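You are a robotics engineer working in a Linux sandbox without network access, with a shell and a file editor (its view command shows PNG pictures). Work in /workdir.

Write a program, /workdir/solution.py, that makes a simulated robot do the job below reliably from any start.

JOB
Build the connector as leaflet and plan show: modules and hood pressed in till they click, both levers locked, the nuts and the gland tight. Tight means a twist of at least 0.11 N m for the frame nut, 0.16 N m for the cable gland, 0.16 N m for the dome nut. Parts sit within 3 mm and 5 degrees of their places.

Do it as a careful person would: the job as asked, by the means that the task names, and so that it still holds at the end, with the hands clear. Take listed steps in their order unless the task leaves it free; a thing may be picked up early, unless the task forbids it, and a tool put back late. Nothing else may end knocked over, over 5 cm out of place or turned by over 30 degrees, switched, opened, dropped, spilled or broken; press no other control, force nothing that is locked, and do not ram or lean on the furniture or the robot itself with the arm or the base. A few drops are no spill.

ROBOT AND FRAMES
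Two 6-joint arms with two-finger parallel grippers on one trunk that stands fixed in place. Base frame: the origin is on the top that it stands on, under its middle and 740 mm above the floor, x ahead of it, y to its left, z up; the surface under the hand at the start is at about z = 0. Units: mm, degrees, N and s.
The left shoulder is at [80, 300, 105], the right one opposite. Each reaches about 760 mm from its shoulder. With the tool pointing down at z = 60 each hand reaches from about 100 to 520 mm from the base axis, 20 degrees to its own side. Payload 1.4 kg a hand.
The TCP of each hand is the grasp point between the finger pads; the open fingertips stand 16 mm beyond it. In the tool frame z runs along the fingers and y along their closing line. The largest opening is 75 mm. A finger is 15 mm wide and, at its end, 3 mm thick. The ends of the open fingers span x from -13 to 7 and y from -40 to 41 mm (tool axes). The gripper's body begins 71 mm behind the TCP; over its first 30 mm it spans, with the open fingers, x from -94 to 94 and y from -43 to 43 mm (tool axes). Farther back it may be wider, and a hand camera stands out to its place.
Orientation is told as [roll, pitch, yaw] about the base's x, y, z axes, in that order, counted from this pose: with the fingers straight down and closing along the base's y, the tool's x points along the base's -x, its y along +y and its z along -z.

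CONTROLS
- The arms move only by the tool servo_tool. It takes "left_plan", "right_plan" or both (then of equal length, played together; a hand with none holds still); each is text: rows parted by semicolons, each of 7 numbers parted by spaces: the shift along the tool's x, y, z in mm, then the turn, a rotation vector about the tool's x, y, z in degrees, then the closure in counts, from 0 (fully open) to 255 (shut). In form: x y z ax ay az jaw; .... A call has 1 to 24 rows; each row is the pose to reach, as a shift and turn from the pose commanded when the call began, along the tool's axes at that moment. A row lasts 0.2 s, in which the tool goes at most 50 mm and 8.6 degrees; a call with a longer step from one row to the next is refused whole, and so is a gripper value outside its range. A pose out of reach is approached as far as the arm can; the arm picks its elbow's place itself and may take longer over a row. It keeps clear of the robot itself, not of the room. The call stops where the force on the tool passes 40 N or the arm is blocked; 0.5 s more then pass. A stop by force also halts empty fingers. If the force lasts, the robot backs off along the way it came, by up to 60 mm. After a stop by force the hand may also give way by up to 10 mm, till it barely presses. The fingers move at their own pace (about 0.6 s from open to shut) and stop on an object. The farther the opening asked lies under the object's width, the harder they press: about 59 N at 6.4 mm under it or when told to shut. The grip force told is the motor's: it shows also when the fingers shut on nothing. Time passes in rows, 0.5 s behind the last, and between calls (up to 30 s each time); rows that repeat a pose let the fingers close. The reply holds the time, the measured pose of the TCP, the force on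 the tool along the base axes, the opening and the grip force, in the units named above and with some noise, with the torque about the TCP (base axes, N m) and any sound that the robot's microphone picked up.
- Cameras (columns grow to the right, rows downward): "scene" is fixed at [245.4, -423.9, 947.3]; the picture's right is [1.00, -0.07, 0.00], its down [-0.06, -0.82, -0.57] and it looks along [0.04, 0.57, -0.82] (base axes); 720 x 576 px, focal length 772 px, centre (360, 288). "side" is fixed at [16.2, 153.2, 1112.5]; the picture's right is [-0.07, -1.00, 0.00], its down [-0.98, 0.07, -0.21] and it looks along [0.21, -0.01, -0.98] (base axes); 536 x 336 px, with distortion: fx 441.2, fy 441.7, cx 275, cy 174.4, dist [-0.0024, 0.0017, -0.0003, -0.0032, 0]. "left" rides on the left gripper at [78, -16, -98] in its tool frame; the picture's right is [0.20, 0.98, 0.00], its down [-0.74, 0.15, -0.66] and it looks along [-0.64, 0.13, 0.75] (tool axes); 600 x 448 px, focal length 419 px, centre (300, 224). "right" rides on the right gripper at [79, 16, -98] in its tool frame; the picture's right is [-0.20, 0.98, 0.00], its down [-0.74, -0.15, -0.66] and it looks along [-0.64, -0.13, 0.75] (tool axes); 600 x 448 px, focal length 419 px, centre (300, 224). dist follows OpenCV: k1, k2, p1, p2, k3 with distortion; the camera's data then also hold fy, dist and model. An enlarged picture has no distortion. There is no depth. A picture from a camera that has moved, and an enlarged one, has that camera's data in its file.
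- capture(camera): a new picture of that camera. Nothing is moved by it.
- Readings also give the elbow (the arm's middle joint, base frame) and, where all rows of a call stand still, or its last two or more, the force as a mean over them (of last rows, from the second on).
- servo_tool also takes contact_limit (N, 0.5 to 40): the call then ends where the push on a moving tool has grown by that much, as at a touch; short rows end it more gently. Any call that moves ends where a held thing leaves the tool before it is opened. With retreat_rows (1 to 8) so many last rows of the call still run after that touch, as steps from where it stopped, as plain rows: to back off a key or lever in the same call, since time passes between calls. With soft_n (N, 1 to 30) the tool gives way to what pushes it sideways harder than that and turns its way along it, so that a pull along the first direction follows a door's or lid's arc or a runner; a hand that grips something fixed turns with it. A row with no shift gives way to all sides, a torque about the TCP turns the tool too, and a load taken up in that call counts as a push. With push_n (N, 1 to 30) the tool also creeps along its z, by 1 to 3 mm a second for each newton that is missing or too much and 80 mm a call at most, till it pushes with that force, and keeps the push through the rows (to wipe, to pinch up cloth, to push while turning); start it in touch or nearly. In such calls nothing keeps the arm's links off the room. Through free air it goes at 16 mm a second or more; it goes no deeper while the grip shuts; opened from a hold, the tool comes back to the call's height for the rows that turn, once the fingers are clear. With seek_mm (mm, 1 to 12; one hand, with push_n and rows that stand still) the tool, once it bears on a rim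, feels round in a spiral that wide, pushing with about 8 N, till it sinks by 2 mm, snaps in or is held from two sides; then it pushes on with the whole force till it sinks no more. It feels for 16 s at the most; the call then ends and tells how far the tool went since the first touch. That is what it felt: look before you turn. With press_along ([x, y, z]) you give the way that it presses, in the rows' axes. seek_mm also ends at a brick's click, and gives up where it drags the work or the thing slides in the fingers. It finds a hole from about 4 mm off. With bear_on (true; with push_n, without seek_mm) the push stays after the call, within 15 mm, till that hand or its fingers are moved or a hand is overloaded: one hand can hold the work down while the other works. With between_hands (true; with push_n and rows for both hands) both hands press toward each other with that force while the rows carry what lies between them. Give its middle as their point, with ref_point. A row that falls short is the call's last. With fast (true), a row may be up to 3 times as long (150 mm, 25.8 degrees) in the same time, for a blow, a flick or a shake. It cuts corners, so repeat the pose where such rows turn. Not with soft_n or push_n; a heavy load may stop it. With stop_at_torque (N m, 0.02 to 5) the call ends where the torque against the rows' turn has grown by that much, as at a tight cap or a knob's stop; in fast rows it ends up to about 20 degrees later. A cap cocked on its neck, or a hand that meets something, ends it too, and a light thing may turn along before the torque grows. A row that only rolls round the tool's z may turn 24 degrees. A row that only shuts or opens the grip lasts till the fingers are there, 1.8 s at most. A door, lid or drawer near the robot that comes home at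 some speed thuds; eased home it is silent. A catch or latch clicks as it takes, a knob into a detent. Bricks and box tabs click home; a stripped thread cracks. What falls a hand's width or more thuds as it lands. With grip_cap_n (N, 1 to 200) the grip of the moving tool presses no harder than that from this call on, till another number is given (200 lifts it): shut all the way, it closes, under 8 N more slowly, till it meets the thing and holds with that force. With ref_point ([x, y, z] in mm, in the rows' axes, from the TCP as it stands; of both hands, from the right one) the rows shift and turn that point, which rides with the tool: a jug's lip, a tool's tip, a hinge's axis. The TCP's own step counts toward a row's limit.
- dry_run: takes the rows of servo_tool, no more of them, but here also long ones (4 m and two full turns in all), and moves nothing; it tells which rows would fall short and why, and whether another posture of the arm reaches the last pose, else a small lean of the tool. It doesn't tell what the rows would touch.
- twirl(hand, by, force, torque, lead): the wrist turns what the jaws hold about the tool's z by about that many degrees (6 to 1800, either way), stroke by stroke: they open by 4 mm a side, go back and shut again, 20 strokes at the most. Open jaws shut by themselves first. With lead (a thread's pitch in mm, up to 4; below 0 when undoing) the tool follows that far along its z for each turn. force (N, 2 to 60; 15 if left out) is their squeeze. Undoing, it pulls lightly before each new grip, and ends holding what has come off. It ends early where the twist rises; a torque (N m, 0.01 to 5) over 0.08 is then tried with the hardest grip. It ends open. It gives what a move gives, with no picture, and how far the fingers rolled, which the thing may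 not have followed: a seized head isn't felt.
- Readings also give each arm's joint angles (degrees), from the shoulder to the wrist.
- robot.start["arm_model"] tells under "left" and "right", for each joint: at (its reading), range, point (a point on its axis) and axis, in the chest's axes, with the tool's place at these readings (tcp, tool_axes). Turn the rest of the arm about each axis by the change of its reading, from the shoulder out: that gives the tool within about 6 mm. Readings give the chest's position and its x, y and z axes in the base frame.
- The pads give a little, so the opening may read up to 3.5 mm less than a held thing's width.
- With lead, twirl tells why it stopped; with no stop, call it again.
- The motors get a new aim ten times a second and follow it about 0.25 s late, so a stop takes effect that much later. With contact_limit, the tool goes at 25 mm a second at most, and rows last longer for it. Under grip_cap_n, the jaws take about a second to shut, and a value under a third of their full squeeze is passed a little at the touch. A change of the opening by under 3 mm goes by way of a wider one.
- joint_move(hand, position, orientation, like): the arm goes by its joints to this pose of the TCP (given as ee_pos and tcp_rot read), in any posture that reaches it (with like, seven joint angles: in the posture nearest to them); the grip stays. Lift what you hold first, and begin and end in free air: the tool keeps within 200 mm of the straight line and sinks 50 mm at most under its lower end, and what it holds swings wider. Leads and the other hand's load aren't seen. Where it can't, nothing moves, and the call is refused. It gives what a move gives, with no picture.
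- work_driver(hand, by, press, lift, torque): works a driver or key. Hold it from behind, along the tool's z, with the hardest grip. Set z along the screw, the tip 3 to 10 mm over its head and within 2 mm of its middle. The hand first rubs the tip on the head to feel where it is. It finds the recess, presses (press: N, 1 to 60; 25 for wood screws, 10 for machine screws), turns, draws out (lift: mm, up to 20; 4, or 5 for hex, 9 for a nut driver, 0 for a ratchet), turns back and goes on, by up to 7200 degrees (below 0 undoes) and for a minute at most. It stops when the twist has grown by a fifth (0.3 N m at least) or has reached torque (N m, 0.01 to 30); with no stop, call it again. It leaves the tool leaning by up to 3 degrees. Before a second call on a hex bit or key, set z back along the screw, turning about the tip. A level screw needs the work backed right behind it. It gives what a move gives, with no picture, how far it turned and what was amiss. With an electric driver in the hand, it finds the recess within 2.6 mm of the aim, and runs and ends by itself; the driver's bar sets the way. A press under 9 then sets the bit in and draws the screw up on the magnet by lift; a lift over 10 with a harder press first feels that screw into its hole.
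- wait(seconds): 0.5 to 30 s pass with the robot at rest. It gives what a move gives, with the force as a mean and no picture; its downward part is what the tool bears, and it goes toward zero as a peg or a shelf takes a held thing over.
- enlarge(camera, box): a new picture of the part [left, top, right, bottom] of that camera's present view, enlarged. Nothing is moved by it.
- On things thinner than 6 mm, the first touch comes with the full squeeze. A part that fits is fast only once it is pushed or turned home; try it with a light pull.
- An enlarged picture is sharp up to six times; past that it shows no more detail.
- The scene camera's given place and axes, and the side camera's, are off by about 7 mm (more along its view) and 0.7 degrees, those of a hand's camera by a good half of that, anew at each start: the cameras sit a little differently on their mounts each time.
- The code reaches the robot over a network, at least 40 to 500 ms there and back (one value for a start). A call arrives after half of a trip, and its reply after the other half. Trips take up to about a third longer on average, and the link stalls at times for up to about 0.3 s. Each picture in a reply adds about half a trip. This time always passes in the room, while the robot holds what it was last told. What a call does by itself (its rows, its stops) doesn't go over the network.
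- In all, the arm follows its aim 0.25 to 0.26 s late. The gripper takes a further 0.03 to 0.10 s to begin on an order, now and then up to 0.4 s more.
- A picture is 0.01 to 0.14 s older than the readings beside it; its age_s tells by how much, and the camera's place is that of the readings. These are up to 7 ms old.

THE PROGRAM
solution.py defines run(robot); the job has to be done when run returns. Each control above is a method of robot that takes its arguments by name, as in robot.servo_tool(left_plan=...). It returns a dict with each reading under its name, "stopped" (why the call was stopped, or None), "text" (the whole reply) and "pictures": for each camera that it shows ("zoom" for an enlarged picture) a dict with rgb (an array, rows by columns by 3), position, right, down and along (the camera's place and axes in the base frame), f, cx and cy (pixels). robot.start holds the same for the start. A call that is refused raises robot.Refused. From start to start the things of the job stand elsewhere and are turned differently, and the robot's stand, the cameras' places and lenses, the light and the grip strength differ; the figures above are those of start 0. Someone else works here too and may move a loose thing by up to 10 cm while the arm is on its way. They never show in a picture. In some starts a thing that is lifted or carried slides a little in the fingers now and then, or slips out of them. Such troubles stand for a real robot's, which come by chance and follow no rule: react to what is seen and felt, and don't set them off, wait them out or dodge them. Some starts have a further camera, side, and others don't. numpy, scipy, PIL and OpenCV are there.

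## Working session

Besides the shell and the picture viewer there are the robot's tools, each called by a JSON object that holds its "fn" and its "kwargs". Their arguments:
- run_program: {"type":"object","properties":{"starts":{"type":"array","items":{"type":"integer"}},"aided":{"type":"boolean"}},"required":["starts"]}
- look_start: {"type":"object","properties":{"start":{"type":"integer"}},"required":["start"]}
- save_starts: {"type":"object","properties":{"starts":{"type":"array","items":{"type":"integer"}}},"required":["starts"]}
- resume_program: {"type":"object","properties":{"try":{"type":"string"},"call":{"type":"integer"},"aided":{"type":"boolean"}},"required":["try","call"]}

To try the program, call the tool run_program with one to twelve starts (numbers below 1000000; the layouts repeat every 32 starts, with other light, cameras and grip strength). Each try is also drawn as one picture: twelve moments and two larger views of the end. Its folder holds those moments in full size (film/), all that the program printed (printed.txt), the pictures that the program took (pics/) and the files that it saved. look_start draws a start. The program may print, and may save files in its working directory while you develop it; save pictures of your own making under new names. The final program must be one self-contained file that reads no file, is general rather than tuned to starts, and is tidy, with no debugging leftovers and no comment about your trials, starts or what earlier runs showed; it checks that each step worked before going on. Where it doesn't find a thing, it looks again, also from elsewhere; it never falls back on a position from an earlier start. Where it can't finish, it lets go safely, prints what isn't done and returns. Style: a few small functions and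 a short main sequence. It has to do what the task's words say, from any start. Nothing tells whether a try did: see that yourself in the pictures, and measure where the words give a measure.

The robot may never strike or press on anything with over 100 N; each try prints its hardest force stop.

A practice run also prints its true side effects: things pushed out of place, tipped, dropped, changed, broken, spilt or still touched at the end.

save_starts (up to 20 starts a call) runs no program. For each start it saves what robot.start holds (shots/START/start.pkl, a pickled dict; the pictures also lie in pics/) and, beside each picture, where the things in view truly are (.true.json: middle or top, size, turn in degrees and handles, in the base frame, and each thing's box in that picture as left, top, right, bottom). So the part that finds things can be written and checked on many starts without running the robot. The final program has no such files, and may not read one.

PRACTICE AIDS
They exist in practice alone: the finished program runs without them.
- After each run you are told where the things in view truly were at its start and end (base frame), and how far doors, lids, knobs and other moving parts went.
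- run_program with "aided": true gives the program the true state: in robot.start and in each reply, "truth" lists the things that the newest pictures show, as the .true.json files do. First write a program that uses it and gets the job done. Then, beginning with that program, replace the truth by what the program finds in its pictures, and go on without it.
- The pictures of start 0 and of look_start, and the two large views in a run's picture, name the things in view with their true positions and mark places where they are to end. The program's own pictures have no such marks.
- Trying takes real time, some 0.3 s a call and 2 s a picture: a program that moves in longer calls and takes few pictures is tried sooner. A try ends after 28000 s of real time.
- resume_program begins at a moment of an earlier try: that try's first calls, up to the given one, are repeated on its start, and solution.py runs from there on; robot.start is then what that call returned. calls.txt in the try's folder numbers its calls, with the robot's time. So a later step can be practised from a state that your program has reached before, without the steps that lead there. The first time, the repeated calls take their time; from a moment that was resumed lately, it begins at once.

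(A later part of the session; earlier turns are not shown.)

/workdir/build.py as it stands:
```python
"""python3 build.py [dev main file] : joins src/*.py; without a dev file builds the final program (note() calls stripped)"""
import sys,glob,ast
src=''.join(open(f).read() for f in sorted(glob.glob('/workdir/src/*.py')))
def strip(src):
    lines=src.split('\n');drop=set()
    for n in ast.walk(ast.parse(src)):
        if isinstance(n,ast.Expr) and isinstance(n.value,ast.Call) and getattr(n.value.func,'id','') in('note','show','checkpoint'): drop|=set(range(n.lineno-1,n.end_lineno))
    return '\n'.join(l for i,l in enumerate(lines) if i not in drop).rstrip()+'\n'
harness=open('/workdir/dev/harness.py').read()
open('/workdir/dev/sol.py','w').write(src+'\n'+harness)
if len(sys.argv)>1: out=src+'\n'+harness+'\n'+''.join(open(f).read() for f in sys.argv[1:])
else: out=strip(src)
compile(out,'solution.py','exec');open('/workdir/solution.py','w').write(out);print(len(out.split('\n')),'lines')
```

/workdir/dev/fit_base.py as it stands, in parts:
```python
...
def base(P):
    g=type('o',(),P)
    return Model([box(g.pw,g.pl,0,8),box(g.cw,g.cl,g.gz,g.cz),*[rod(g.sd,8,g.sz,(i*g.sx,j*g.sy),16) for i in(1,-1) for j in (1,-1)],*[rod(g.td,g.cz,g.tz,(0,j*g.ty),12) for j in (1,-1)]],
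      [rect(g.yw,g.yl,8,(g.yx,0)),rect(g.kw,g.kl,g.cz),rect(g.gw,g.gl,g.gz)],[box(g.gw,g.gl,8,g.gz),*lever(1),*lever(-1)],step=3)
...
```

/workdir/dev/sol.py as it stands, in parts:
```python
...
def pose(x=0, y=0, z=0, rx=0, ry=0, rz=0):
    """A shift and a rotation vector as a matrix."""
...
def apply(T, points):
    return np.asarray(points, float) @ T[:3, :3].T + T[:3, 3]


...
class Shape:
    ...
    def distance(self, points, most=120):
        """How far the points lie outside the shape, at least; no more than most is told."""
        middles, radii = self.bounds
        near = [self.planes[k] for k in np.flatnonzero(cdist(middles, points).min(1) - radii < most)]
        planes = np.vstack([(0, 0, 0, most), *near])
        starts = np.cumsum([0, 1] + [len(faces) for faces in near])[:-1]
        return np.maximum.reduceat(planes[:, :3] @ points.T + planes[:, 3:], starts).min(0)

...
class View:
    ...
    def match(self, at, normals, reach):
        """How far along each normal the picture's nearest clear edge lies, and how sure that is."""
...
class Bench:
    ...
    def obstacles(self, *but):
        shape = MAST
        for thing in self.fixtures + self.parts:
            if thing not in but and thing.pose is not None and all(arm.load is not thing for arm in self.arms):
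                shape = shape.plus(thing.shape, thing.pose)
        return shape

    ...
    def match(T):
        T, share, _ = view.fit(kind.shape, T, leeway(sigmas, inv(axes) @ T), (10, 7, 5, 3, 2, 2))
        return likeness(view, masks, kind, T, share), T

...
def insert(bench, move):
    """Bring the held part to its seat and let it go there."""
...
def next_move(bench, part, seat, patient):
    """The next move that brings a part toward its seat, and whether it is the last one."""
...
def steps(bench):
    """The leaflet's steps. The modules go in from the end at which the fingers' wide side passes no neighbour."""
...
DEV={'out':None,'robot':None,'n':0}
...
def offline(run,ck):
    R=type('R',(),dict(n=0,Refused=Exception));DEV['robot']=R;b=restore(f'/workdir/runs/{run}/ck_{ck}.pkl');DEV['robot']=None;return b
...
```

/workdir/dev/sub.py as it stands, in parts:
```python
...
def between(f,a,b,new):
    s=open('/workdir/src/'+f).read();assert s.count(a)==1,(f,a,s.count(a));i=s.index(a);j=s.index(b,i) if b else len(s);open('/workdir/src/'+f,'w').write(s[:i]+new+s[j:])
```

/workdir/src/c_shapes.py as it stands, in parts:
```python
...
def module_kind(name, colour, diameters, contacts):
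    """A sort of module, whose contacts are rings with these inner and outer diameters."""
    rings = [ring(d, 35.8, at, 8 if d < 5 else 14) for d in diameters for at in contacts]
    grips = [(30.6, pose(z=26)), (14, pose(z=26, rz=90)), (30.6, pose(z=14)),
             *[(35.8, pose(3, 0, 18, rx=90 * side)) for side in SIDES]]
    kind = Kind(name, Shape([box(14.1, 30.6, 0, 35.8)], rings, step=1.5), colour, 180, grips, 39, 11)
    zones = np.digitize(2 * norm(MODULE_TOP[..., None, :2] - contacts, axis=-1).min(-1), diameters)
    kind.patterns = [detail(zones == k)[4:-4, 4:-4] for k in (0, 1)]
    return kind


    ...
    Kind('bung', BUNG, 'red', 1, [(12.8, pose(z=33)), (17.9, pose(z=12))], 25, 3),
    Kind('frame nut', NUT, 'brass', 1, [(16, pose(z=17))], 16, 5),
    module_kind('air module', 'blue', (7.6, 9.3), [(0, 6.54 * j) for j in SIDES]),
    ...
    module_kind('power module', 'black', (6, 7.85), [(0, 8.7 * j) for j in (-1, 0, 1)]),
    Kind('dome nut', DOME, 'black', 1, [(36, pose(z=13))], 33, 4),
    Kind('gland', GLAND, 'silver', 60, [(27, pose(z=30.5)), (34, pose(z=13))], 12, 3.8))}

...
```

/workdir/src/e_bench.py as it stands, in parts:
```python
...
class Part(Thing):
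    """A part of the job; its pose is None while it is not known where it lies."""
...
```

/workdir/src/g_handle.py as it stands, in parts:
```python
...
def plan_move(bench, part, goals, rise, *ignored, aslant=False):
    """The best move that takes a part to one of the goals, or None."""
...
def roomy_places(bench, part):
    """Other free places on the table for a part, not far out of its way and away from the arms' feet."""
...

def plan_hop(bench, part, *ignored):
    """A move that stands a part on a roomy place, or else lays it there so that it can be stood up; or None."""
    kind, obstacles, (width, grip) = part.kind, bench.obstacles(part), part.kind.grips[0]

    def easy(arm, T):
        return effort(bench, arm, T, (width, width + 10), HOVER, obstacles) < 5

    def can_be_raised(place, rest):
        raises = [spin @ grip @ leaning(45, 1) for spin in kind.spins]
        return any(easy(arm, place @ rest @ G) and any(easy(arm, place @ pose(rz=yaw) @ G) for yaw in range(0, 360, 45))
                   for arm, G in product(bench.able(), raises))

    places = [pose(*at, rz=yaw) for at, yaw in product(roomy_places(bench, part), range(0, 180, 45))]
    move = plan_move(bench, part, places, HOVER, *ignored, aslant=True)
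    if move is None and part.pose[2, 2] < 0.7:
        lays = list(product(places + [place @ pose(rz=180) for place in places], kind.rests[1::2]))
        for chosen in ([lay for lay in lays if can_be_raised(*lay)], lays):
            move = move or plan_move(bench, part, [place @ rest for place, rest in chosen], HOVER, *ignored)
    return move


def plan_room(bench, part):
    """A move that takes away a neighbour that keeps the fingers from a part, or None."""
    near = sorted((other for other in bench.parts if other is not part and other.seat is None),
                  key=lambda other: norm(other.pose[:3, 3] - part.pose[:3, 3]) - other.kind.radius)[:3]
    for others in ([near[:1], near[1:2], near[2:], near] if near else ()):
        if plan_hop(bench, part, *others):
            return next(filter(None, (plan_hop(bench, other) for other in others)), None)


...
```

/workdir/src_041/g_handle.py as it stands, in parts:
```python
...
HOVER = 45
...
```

```bash
cd /workdir && f() { grep -v -E " drive | end | grip | stroke " runs/$1/dbg.txt | awk -v a=$2 -v b=$3 '{n=substr($1,2)+0; if(n>=a&&n<=b) print}' | cut -c1-170; }; f 062_start200 1277 1640 | grep -v " sweep " | awk '!/identify/ || ($0 ~ /-> (0\.[3-9]|1\.)/)' | head -40; echo; f 062_start202 774 1140 | grep -v " sweep " | awk '!/identify/ || ($0 ~ /-> (0\.[3-9]|1\.)/)' | head -40; echo;  f 062_start195 1130 1520 | grep -E "move|TROUBLE|identify|not perm" | head -30
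```

```text
#1277 identify ['gland'] [293.3 -12.4 176.7] -> 0.37 gland -1.00 [299.5 -18.6 125.8]
#1280 identify ['gland'] [293.3 -12.4 176.7] -> 0.36 gland -1.00 [299.5 -18.7 125.6]
#1298 identify ['gland'] [317.4 -94.3 18.0] -> 0.33 gland 0.06 [313.4 -109.0 24.3]
#1364 identify ['gland'] [245.2 -128.6 18.0] -> 0.36 gland 0.04 [252.0 -113.1 14.8]
#1393 identify ['gland'] [339.5 -103.8 18.0] -> 0.37 gland -0.08 [353.7 -107.5 24.6]
#1417 identify ['gland'] [293.3 -12.4 176.7] -> 0.39 gland 0.99 [291.3 -1.57 102.1]
#1533 identify ['gland'] [293.3 -12.4 176.7] -> 0.32 gland 1.00 [296.6 -18.1 95.9]
#1634 FAILED gland

#775 DROPPED power module [437.0 127.5 317.1] 0.00
#775 TROUBLE the left arm was stopped on its way
#784 identify ['power module', 'dome nut'] [534.3 283.1 21.5] -> 0.81 power module -0.00 [561.6 300.4 7.68]
#788 identify ['power module'] [544.3 304.8 7.60] -> 0.36 power module -0.01 [513.0 305.5 14.9]
#793 identify ['power module', 'dome nut'] [539.6 295.3 21.5] -> 0.55 power module 0.00 [526.7 310.4 7.35]
#796 identify ['power module'] [544.1 306.0 7.37] -> 0.44 power module 0.01 [562.7 304.4 6.82]
#886 identify ['power module', 'dome nut'] [301.3 272.9 21.5] -> 0.49 power module -0.05 [260.3 244.8 83.3]
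#889 identify ['power module'] [278.1 245.0 82.5] -> 0.42 power module 0.00 [252.3 251.2 87.7]
#894 identify ['power module', 'dome nut'] [276.8 307.4 21.5] -> 0.53 power module 0.04 [306.1 252.2 104.0]
#895 identify ['power module', 'dome nut'] [268.0 267.8 21.5] -> 0.52 power module -0.01 [303.3 244.6 87.7]
#898 identify ['power module'] [288.3 252.2 104.7] -> 0.38 power module -0.01 [256.4 266.8 100.6]
#904 identify ['power module', 'dome nut'] [533.9 297.0 21.5] -> 0.40 power module -1.00 [546.8 301.3 35.8]
#907 identify ['power module'] [546.8 301.6 17.9] -> 0.51 power module 0.01 [527.5 309.9 7.27]
#912 identify ['power module', 'dome nut'] [285.4 177.2 21.5] -> 0.34 power module -0.01 [311.6 175.5 7.47]
#921 identify ['power module', 'dome nut'] [248.9 179.9 21.5] -> 0.46 power module 0.00 [240.1 179.6 14.9]
#929 identify ['power module', 'dome nut'] [525.3 288.5 21.5] -> 0.75 power module 0.01 [562.5 301.1 6.18]
#932 identify ['power module'] [545.2 305.5 6.34] -> 0.45 power module 0.01 [562.5 303.8 7.01]
#937 identify ['power module', 'dome nut'] [278.2 379.7 21.5] -> 0.31 power module -0.00 [290.0 366.9 7.18]
#938 identify ['power module', 'dome nut'] [312.4 383.6 21.5] -> 0.41 power module 0.00 [319.7 404.8 6.62]
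#959 identify ['power module', 'dome nut'] [255.0 236.1 21.5] -> 0.30 power module 0.00 [268.9 214.1 7.31]
#967 identify ['power module', 'dome nut'] [275.4 253.7 21.5] -> 0.47 power module -0.01 [271.6 311.5 105.3]
#968 identify ['power module', 'dome nut'] [274.3 293.2 21.5] -> 0.46 power module -0.00 [270.7 331.3 93.6]
#991 identify ['power module', 'dome nut'] [298.4 209.8 21.5] -> 0.41 power module -0.03 [257.7 266.0 100.2]
#993 identify ['power module', 'dome nut'] [304.8 291.2 21.5] -> 0.59 power module 0.00 [261.1 324.7 91.8]
#1049 identify ['power module', 'dome nut'] [250.2 193.0 21.5] -> 0.34 power module 0.00 [278.6 178.8 15.4]
#1050 identify ['power module', 'dome nut'] [540.8 293.8 21.5] -> 0.75 power module -0.00 [561.9 303.7 7.90]
#1051 identify ['power module', 'dome nut'] [318.2 184.4 21.5] -> 0.30 power module 0.06 [341.1 184.4 14.7]
#1057 identify ['power module'] [260.7 179.1 15.5] -> 0.35 power module 0.01 [249.3 180.8 6.48]
#1061 identify ['power module', 'dome nut'] [542.0 296.4 21.5] -> 0.57 power module 0.01 [527.3 312.2 7.12]
#1064 identify ['power module'] [544.6 307.9 7.24] -> 0.41 power module -0.01 [527.8 311.4 6.64]
#1077 identify ['power module', 'dome nut'] [276.1 217.9 21.5] -> 0.56 power module 0.03 [304.8 253.5 91.0]
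#1078 identify ['power module', 'dome nut'] [276.5 257.7 21.5] -> 0.51 power module 0.01 [304.5 293.0 101.6]
#1081 identify ['power module'] [286.9 253.9 91.5] -> 0.52 power module -0.08 [259.0 246.1 82.9]
#1081 move power module False power module left (30.6, 40.6) 5.73 82.00 9.00 [201.5 599.2 7.05]
#1084 part power module 0.56 [3.61 3.94 2.62 -0.11 -1.87 -1.12]
#1092 grasp miss [0.49 0.28 0.21 -0.03 0.10 -0.02] [-1.00 0.20 -0.20]
#1093 gripped 35.10 30.60 [-0.34 0.32 0.91 -0.03 0.05 0.98] [-0.90 0.40 -0.40]
#1095 TROUBLE the power module was missed
#1098 identify ['power module'] [279.2 250.5 78.5] -> 0.50 power module -0.04 [259.3 249.7 80.6]
#1101 identify ['power module'] [279.2 250.5 78.5] -> 0.36 power module -0.06 [261.5 249.9 78.6]

#1133 move air module False air module right (14, 24) 0.00 82.00 0.00 [446.8 -339.8 15.3]
#1151 move air module False air module right (14, 24) 0.00 82.00 0.00 [446.8 -339.8 15.3]
#1170 move air module False air module right (14, 24) 0.00 82.00 0.00 [446.8 -339.8 15.3]
#1189 move air module False air module right (14, 24) 0.00 82.00 0.00 [446.8 -339.8 15.3]
#1210 move air module False air module right (14, 24) 0.00 82.00 0.00 [446.8 -339.8 15.3]
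#1230 move air module False air module right (14, 24) 0.00 82.00 0.00 [431.8 -340.0 15.3]
#1250 move air module False air module right (14, 24) 0.00 82.00 0.00 [446.8 -339.8 15.3]
#1270 move air module False air module right (14, 24) 0.00 82.00 0.00 [431.8 -340.0 15.3]
#1290 move air module False air module right (14, 24) 0.00 82.00 0.00 [431.8 -340.0 15.3]
#1309 move air module False air module right (14, 24) 0.00 82.00 0.00 [446.8 -339.8 15.3]
#1329 TROUBLE the air module could not be brought within reach
#1329 move air module False air module right (14, 24) 18.00 82.00 18.00 [446.8 -339.8 15.3]
#1347 move air module False air module right (14, 24) 18.00 82.00 18.00 [446.8 -339.8 15.3]
#1365 move air module False air module right (14, 24) 18.00 82.00 18.00 [431.8 -340.0 15.3]
#1387 move air module False air module right (14, 24) 18.00 82.00 18.00 [446.8 -339.8 15.3]
#1405 move air module False air module right (14, 24) 18.00 82.00 18.00 [446.8 -339.8 15.3]
#1425 move air module False air module right (14, 24) 18.00 82.00 18.00 [446.8 -339.8 15.3]
#1443 move air module False air module right (14, 24) 18.00 82.00 18.00 [446.8 -339.8 15.3]
#1462 move air module False air module right (14, 24) 18.00 82.00 18.00 [446.8 -339.8 15.3]
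#1484 move air module False air module right (14, 24) 18.00 82.00 18.00 [446.8 -339.8 15.3]
#1502 move air module False air module right (14, 24) 18.00 82.00 18.00 [446.8 -339.8 15.3]
```

```bash
cd /workdir && cat > /tmp/fp.py <<'E'
import sys,re,glob;sys.path.insert(0,'/workdir/dev')
from sol import *
DEV['out']=open('/dev/null','w')
F=[];Tt=[]
for p in sorted(glob.glob('/workdir/runs/0[56]*/ck_00.pkl')+glob.glob('/workdir/runs/04[589]*/ck_00.pkl')):
    run=p.split('/')[-2]
    try: b=offline(run,'00')
    except Exception as e: continue
    for l in open(f'/workdir/runs/{run}/dbg.txt'):
        if 'CHECKPOINT' in l: break
        m=re.match(r'#(\d+) identify .* -> (\S+) ([a-z ]+?) (-?\d\S+) \[(.*)\]',l)
        if m:
            at=np.array(m[5].split(),float);d=min([norm(q.pose[:2,3]-at[:2]) for q in b.parts if q.name==m[3]])
            (Tt if d<35 else F).append((float(m[2]),m[3],run,m[1],apply(inv(b.base.pose),at).round(),m[4]))
print(len(Tt),len(F))
for f in sorted(F,key=lambda f:-f[0])[:25]: print('F',f)
for f in sorted(Tt,key=lambda f:f[0])[:0]: print('T',f)
E
python3 /tmp/fp.py; cat dev/t_near.py | head -40
```

```text
874 565
F (1.17, 'signal module', '049_start143', '52', array([-97.,  78.,   9.]), '-0.01')
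F (1.1, 'power module', '048_start116', '75', array([ 91., -81.,   7.]), '0.00')
F (1.09, 'power module', '048_start116', '72', array([ 91., -81.,   7.]), '0.00')
F (1.04, 'power module', '049_start99', '78', array([-103.,   39.,    9.]), '0.00')
F (0.89, 'power module', '062_start195', '80', array([-67.,  34.,   5.]), '-0.01')
F (0.68, 'power module', '062_start200', '109', array([-212.,  449.,   15.]), '0.00')
F (0.55, 'power module', '051_start176', '101', array([-113.,  316.,    7.]), '-0.03')
F (0.53, 'power module', '048_start127', '193', array([ -18., -207.,   59.]), '-1.00')
F (0.52, 'power module', '061_start201', '89', array([96., 63., 14.]), '-0.00')
F (0.52, 'power module', '061_start201', '92', array([96., 62., 14.]), '-0.00')
F (0.52, 'power module', '062_start200', '74', array([-205.,  425.,   15.]), '-0.00')
F (0.52, 'power module', '062_start200', '78', array([-205.,  425.,   15.]), '-0.00')
F (0.51, 'power module', '050_start161', '83', array([ 15., 105.,  36.]), '-1.00')
F (0.5, 'power module', '060_start188', '87', array([-29., 102.,  15.]), '0.00')
F (0.5, 'power module', '060_start189', '89', array([  -8., -112.,   23.]), '0.01')
F (0.5, 'gland', '062_start195', '107', array([ -59., -163.,   16.]), '0.02')
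F (0.49, 'power module', '050_start166', '102', array([-95.,  37.,  15.]), '-0.00')
F (0.49, 'power module', '060_start188', '91', array([  7., 102.,  15.]), '-0.01')
F (0.49, 'power module', '060_start216', '75', array([-164.,  131.,    6.]), '-0.01')
F (0.49, 'power module', '060_start216', '80', array([-163.,  131.,    6.]), '-0.01')
F (0.48, 'air module', '048_start127', '174', array([-222., -305.,    7.]), '0.01')
F (0.48, 'power module', '049_start99', '121', array([ 40., -47.,   5.]), '-0.08')
F (0.47, 'power module', '049_start99', '116', array([-101.,   39.,    8.]), '0.00')
F (0.47, 'power module', '061_start193', '86', array([  9., 254.,  15.]), '0.00')
F (0.46, 'power module', '048_start116', '76', array([94., 82., 36.]), '-0.98')
from t_plan import *
def one(k):
    rng=np.random.default_rng(k);s=int(rng.integers(32));b=world(s,1+k%3)
    part=[p for p in b.parts if p.name!='hood' and p.name!='frame'][rng.integers(11)%(len(b.parts)-2)]
    side=b.nearest().side
    for _ in range(99):
        az,r=rng.uniform(-100,100),rng.uniform(70,135);T=pose(60,300*side,rz=az)@pose(r,rz=rng.uniform(0,360))
        c=apply(T,part.kind.corners)
        if FEET.distance(c*(1,1,0)).min()>8 and b.obstacles(part,b.table).distance(c).min()>15: break
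    part.pose=T;m=plan_hop(b,part)
    print(k,s,part.name,'az %.0f r %.0f yaw %.0f'%(az*side,r,heading(T)),(T[:2,3]-(60,300*side)).round(),desc(m) if m else 'NONE',flush=True)
if __name__=='__main__': Pool(2).map(one,range(int(sys.argv[1])),1)
```

```bash
cd /workdir && cat > dev/t_lay.py <<'E'
"""how many hops a lying / upturned part needs, from random places (planning only)"""
import sys,glob;sys.path.insert(0,'/workdir/dev')
from sol import *
from multiprocessing import Pool
cv2.setNumThreads(1)
DEV['out']=open('/dev/null','w')
RUNS=[p.split('/')[-2] for p in sorted(glob.glob('/workdir/runs/06[01]*/ck_16.pkl')+glob.glob('/workdir/runs/05[016]*/ck_16.pkl'))]
def one(i):
    rng=np.random.default_rng(i);run=RUNS[i%len(RUNS)];k=int(rng.choice([1,2,5,6,7,8,9,10,14,15,16]))
    b=offline(run,'%02d'%k);_,_,name,seat=steps(b)[k];part=[p for p in b.parts if p.name==name and p.seat is None][0];K=part.kind
    r=int(rng.choice([1,1,1,3,2] if K.period==180 else [1,1,2]))
    while True:
        T=b.base.pose@pose(rng.uniform(-170,190),rng.uniform(-300,300),rz=rng.uniform(0,360))@K.rests[r]
        if b.obstacles(part,b.table).distance(apply(T,K.corners)).min()>4 and np.hypot(T[0,3]-60,abs(T[1,3])-300)>120: break
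    part.pose=T;t=time.process_time();out=[]
    for hops in range(7):
        try: m,last=next_move(b,part,seat,hops<3)
        except Trouble: out.append('X');break
        out.append('F' if last else 'r' if m.part is not part else 'u' if m.goal[2,2]>.9 else 'l');m.part.pose=m.goal
        if last: break
    print(i,run,name,r,apply(inv(b.base.pose)@T,K.middle).round(),''.join(out),'%.0fs'%(time.process_time()-t),flush=True)
    return ''.join(out)
if __name__=='__main__':
    R=Pool(2).map(one,eval(sys.argv[1]),1)
    print(sum(r[-1]=='F' for r in R),'of',len(R),'X',sum(r[-1]=='X' for r in R))
E
time python3 dev/t_lay.py "range(40)"
```

```text
1 050_start161 signal module 1 [ 172. -214.    7.] luF 1s
2 050_start164 bung 1 [-63. 189.   9.] uF 1s
0 050_start160 bung 1 [123. 248.   9.] luF 3s
3 050_start166 gland 1 [-85. 181.  16.] luF 3s
4 050_start167 power module 2 [ 14. 286.  18.] luF 2s
6 051_start162 signal module 1 [-103.   -2.    7.] luF 2s
5 050_start174 power module 2 [121.   9.  18.] lluF 4s
7 051_start170 dome nut 1 [-62. 224.  18.] lllllll 9s
9 051_start173 signal module 2 [ 88. 249.  18.] luF 2s
8 051_start171 power module 1 [ 185. -109.    7.] X 9s
11 051_start177 frame nut 1 [ -71. -217.    8.] lllF 9s
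10 051_start176 gland 2 [-95. 197.  15.] X 14s
12 056_start178 air module 1 [ 171. -186.    7.] luF 2s
13 056_start181 bung 2 [138. 187.  20.] luF 4s
14 056_start182 frame nut 2 [  99. -262.   13.] X 10s
16 060_start185 signal module 1 [  54. -287.    7.] uF 1s
15 056_start183 dome nut 2 [124. -93.  11.] lllllll 27s
18 060_start189 bung 1 [179.  38.   9.] luF 16s
17 060_start188 gland 2 [-112.   35.   15.] X 23s
19 060_start211 air module 1 [ 163. -136.    7.] luF 3s
20 060_start216 bung 1 [185. 116.   9.] uF 2s
21 061_start190 air module 3 [-130.  275.   15.] uF 1s
22 061_start193 gland 1 [ -98. -247.   16.] luF 3s
24 061_start199 signal module 1 [-139.  145.    7.] uF 1s
25 061_start218 signal module 1 [-170. -170.    7.] luF 2s
26 050_start160 bung 1 [ -86. -259.    9.] uF 2s
23 061_start196 frame nut 2 [  61. -223.   13.] X 12s
28 050_start164 power module 2 [149. 159.  18.] X 6s
27 050_start161 frame nut 2 [165. 174.  13.] X 13s
29 050_start166 dome nut 1 [-123. -288.   18.] lllF 21s
30 050_start167 frame nut 1 [112. 221.   8.] lllF 12s
32 051_start162 bung 1 [ 77. 283.   9.] luF 3s
31 050_start174 air module 2 [-146.  104.   18.] X 7s
33 051_start170 bung 1 [ 35. 245.   9.] luF 4s
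34 051_start171 frame nut 1 [ 144. -154.    8.] lllF 6s
36 051_start176 signal module 1 [-27. 236.   7.] uF 1s
35 051_start173 frame nut 1 [ -5. 261.   8.] llllllF 7s
38 056_start178 power module 1 [-80. 132.   7.] uF 1s
37 051_start177 frame nut 2 [  68. -259.   13.] X 8s
39 056_start181 dome nut 1 [ 39. 175.  18.] lllllll 13s
28 of 40 X 9
real	2m20.921s
user	4m29.430s
sys	0m0.627s
```

```bash
cd /workdir && cat > /tmp/e.py <<'E'
import sys
sys.path.insert(0,'dev'); from sub import *
between('g_handle.py','def plan_hop','def plan_room','''def plan_hop(bench, part, *ignored):
    """A move that stands a part on a roomy place, or else lays it there so that it can be stood up; or None."""
    def stands(places):
        return [pose(*at, rz=yaw) for at, yaw in product(places, range(0, kind.period, 45))]

    def lays(places):
        return [pose(*at, rz=yaw) @ rest for at, yaw, rest in product(places, range(0, 360, 45), kind.rests[1::2])]

    def lay_to_raise(at):
        good = [lay for lay in lays([at]) if plan_move(bench, Part(kind, lay), stands([at]), HOVER, part)]
        return plan_move(bench, part, good, HOVER)

    kind, places = part.kind, list(roomy_places(bench, part))
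    move = plan_move(bench, part, stands(places), HOVER, *ignored, aslant=True)
    if move or part.pose[2, 2] > 0.7:
        return move
    move = plan_move(bench, part, lays(places), HOVER, *ignored)
    return next(filter(None, map(lay_to_raise, places[:6])), move) if move and not ignored else move


''')
sub('c_shapes.py',"[(16, pose(z=17))]","[(16, pose(z=17)), (14, pose(z=5))]")
sub('c_shapes.py',"(34, pose(z=13))]","(34, pose(z=13)), (23, pose(z=1))]")
sub('c_shapes.py',"[(36, pose(z=13))]","[(36, pose(z=13)), (36, pose(z=7))]")
sub('c_shapes.py',"(30.6, pose(z=14)),","(30.6, pose(z=12)), (14, pose(z=10, rz=90)),")
E
python3 /tmp/e.py && python3 build.py dev/m_drop.py && time python3 dev/t_lay.py "range(40)"
```

```text
2148 lines
0 050_start160 bung 1 [123. 248.   9.] luF 3s
2 050_start164 bung 1 [-63. 189.   9.] uF 1s
3 050_start166 gland 1 [-85. 181.  16.] luF 4s
4 050_start167 power module 2 [ 14. 286.  18.] luF 7s
1 050_start161 signal module 1 [ 172. -214.    7.] luF 16s
6 051_start162 signal module 1 [-103.   -2.    7.] luF 4s
7 051_start170 dome nut 1 [-62. 224.  18.] luF 6s
8 051_start171 power module 1 [ 185. -109.    7.] X 4s
9 051_start173 signal module 2 [ 88. 249.  18.] luF 11s
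5 050_start174 power module 2 [121.   9.  18.] lluF 26s
10 051_start176 gland 2 [-95. 197.  15.] luF 5s
12 056_start178 air module 1 [ 171. -186.    7.] luF 13s
13 056_start181 bung 2 [138. 187.  20.] luF 7s
11 051_start177 frame nut 1 [ -71. -217.    8.] lllF 46s
15 056_start183 dome nut 2 [124. -93.  11.] lluF 65s
16 060_start185 signal module 1 [  54. -287.    7.] uF 1s
17 060_start188 gland 2 [-112.   35.   15.] luF 13s
14 056_start182 frame nut 2 [  99. -262.   13.] lllllll 74s
19 060_start211 air module 1 [ 163. -136.    7.] luF 9s
20 060_start216 bung 1 [185. 116.   9.] uF 2s
21 061_start190 air module 3 [-130.  275.   15.] uF 1s
18 060_start189 bung 1 [179.  38.   9.] luF 18s
22 061_start193 gland 1 [ -98. -247.   16.] luF 9s
24 061_start199 signal module 1 [-139.  145.    7.] uF 1s
25 061_start218 signal module 1 [-170. -170.    7.] luF 11s
26 050_start160 bung 1 [ -86. -259.    9.] uF 1s
27 050_start161 frame nut 2 [165. 174.  13.] lllF 41s
23 061_start196 frame nut 2 [  61. -223.   13.] lllllll 64s
28 050_start164 power module 2 [149. 159.  18.] rluF 6s
29 050_start166 dome nut 1 [-123. -288.   18.] luF 39s
31 050_start174 air module 2 [-146.  104.   18.] luF 12s
32 051_start162 bung 1 [ 77. 283.   9.] luF 3s
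33 051_start170 bung 1 [ 35. 245.   9.] luF 3s
30 050_start167 frame nut 1 [112. 221.   8.] lllF 54s
34 051_start171 frame nut 1 [ 144. -154.    8.] lllF 34s
36 051_start176 signal module 1 [-27. 236.   7.] uF 1s
35 051_start173 frame nut 1 [ -5. 261.   8.] llllllF 59s
38 056_start178 power module 1 [-80. 132.   7.] uF 1s
39 056_start181 dome nut 1 [ 39. 175.  18.] luF 11s
37 051_start177 frame nut 2 [  68. -259.   13.] rllllll 72s
36 of 40 X 1
real	6m33.499s
user	12m36.977s
sys	0m0.998s
```

```bash
cd /workdir && cat > /tmp/e.py <<'E'
import sys
sys.path.insert(0,'dev'); from sub import *
sub('c_shapes.py',"[(16, pose(z=17)), (14, pose(z=5))]","[(16, pose(z=17)), (16, pose(z=20.5)), (14, pose(z=5))]")
E
python3 /tmp/e.py && python3 build.py dev/m_drop.py && time python3 dev/t_lay.py "[11,14,23,27,30,34,35,37]+list(range(40,76))"
```

```text
2148 lines
11 051_start177 frame nut 1 [ -71. -217.    8.] luF 13s
14 056_start182 frame nut 2 [  99. -262.   13.] luF 15s
23 061_start196 frame nut 2 [  61. -223.   13.] luF 20s
27 050_start161 frame nut 2 [165. 174.  13.] luF 23s
34 051_start171 frame nut 1 [ 144. -154.    8.] uF 3s
30 050_start167 frame nut 1 [112. 221.   8.] luF 10s
35 051_start173 frame nut 1 [ -5. 261.   8.] luF 7s
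40 056_start182 air module 3 [-155. -271.   15.] luF 3s
37 051_start177 frame nut 2 [  68. -259.   13.] rluF 17s
41 056_start183 power module 2 [ 106. -224.   18.] luF 14s
43 060_start188 signal module 3 [  41. -165.   15.] uF 1s
44 060_start189 power module 1 [-112.  214.    7.] luF 5s
45 060_start211 dome nut 1 [ 20. 158.  18.] luF 11s
42 060_start185 frame nut 2 [ 113. -223.   13.] luF 15s
46 060_start216 signal module 2 [ 166. -249.   18.] rluF 10s
48 061_start193 frame nut 1 [ 65. 218.   8.] luF 7s
49 061_start196 frame nut 1 [  66. -292.    8.] uF 2s
50 061_start199 gland 2 [130.  29.  15.] luF 8s
47 061_start190 frame nut 2 [101. -21.  13.] rluF 26s
52 050_start160 dome nut 1 [ 28. 281.  18.] uF 7s
53 050_start161 gland 1 [  89. -101.   16.] luF 10s
54 050_start164 air module 1 [-139.  -27.    7.] luF 4s
51 061_start218 signal module 2 [ 94. -47.  18.] lluF 23s
56 050_start167 signal module 3 [-164.  288.   15.] uF 1s
55 050_start166 dome nut 2 [ 143. -169.   11.] lluF 53s
58 051_start162 signal module 1 [ 147. -154.    7.] uF 1s
57 050_start174 frame nut 2 [ -1. 205.  13.] lluF 30s
59 051_start170 gland 1 [ 127. -230.   16.] luF 8s
60 051_start171 frame nut 1 [141.  30.   8.] X 4s
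61 051_start173 signal module 1 [-14. 298.   7.] luF 3s
62 051_start176 signal module 3 [ 80. 256.  15.] uF 1s
63 051_start177 signal module 1 [ 187. -182.    7.] luF 5s
65 056_start181 frame nut 1 [169.  57.   8.] uF 3s
64 056_start178 signal module 2 [ 139. -249.   18.] luF 15s
67 056_start183 gland 1 [-124.    8.   16.] luF 7s
66 056_start182 dome nut 2 [  79. -256.   11.] luF 20s
69 060_start188 frame nut 1 [ 20. 219.   8.] luF 6s
70 060_start189 power module 1 [ 97. -25.   7.] uF 1s
68 060_start185 signal module 1 [135. 104.   7.] luF 12s
71 060_start211 dome nut 1 [ 20. 157.  18.] luF 12s
73 061_start190 bung 1 [ -61. -139.    9.] luF 4s
72 060_start216 dome nut 2 [  88. -114.   11.] luF 23s
75 061_start196 power module 1 [166. 151.   7.] luF 5s
74 061_start193 power module 2 [ 99. 281.  18.] luF 16s
43 of 44 X 1
real	4m7.385s
user	8m2.536s
sys	0m0.809s
```

```bash
cd /workdir && ls && wc -l src/*.py && cat build.py
```

```text
build.py
dev
kin0.py
pics
runs
shots
solution.py
src
src_041
src_043
src_045
src_048
src_049
src_050
src_051
src_051_bak
src_056
src_060
src_061
src_062
src_old
start0
summ.py
summ2.py
truth_all.pkl
   172 src/a_geometry.py
   147 src/b_view.py
   138 src/c_shapes.py
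   249 src/d_arm.py
   288 src/e_bench.py
   340 src/f_survey.py
   265 src/g_handle.py
   428 src/h_build.py
  2027 total
"""python3 build.py [dev main file] : joins src/*.py; without a dev file builds the final program (note() calls stripped)"""
import sys,glob,ast
src=''.join(open(f).read() for f in sorted(glob.glob('/workdir/src/*.py')))
def strip(src):
    lines=src.split('\n');drop=set()
    for n in ast.walk(ast.parse(src)):
        if isinstance(n,ast.Expr) and isinstance(n.value,ast.Call) and getattr(n.value.func,'id','') in('note','show','checkpoint'): drop|=set(range(n.lineno-1,n.end_lineno))
    return '\n'.join(l for i,l in enumerate(lines) if i not in drop).rstrip()+'\n'
harness=open('/workdir/dev/harness.py').read()
open('/workdir/dev/sol.py','w').write(src+'\n'+harness)
if len(sys.argv)>1: out=src+'\n'+harness+'\n'+''.join(open(f).read() for f in sys.argv[1:])
else: out=strip(src)
compile(out,'solution.py','exec');open('/workdir/solution.py','w').write(out);print(len(out.split('\n')),'lines')
```

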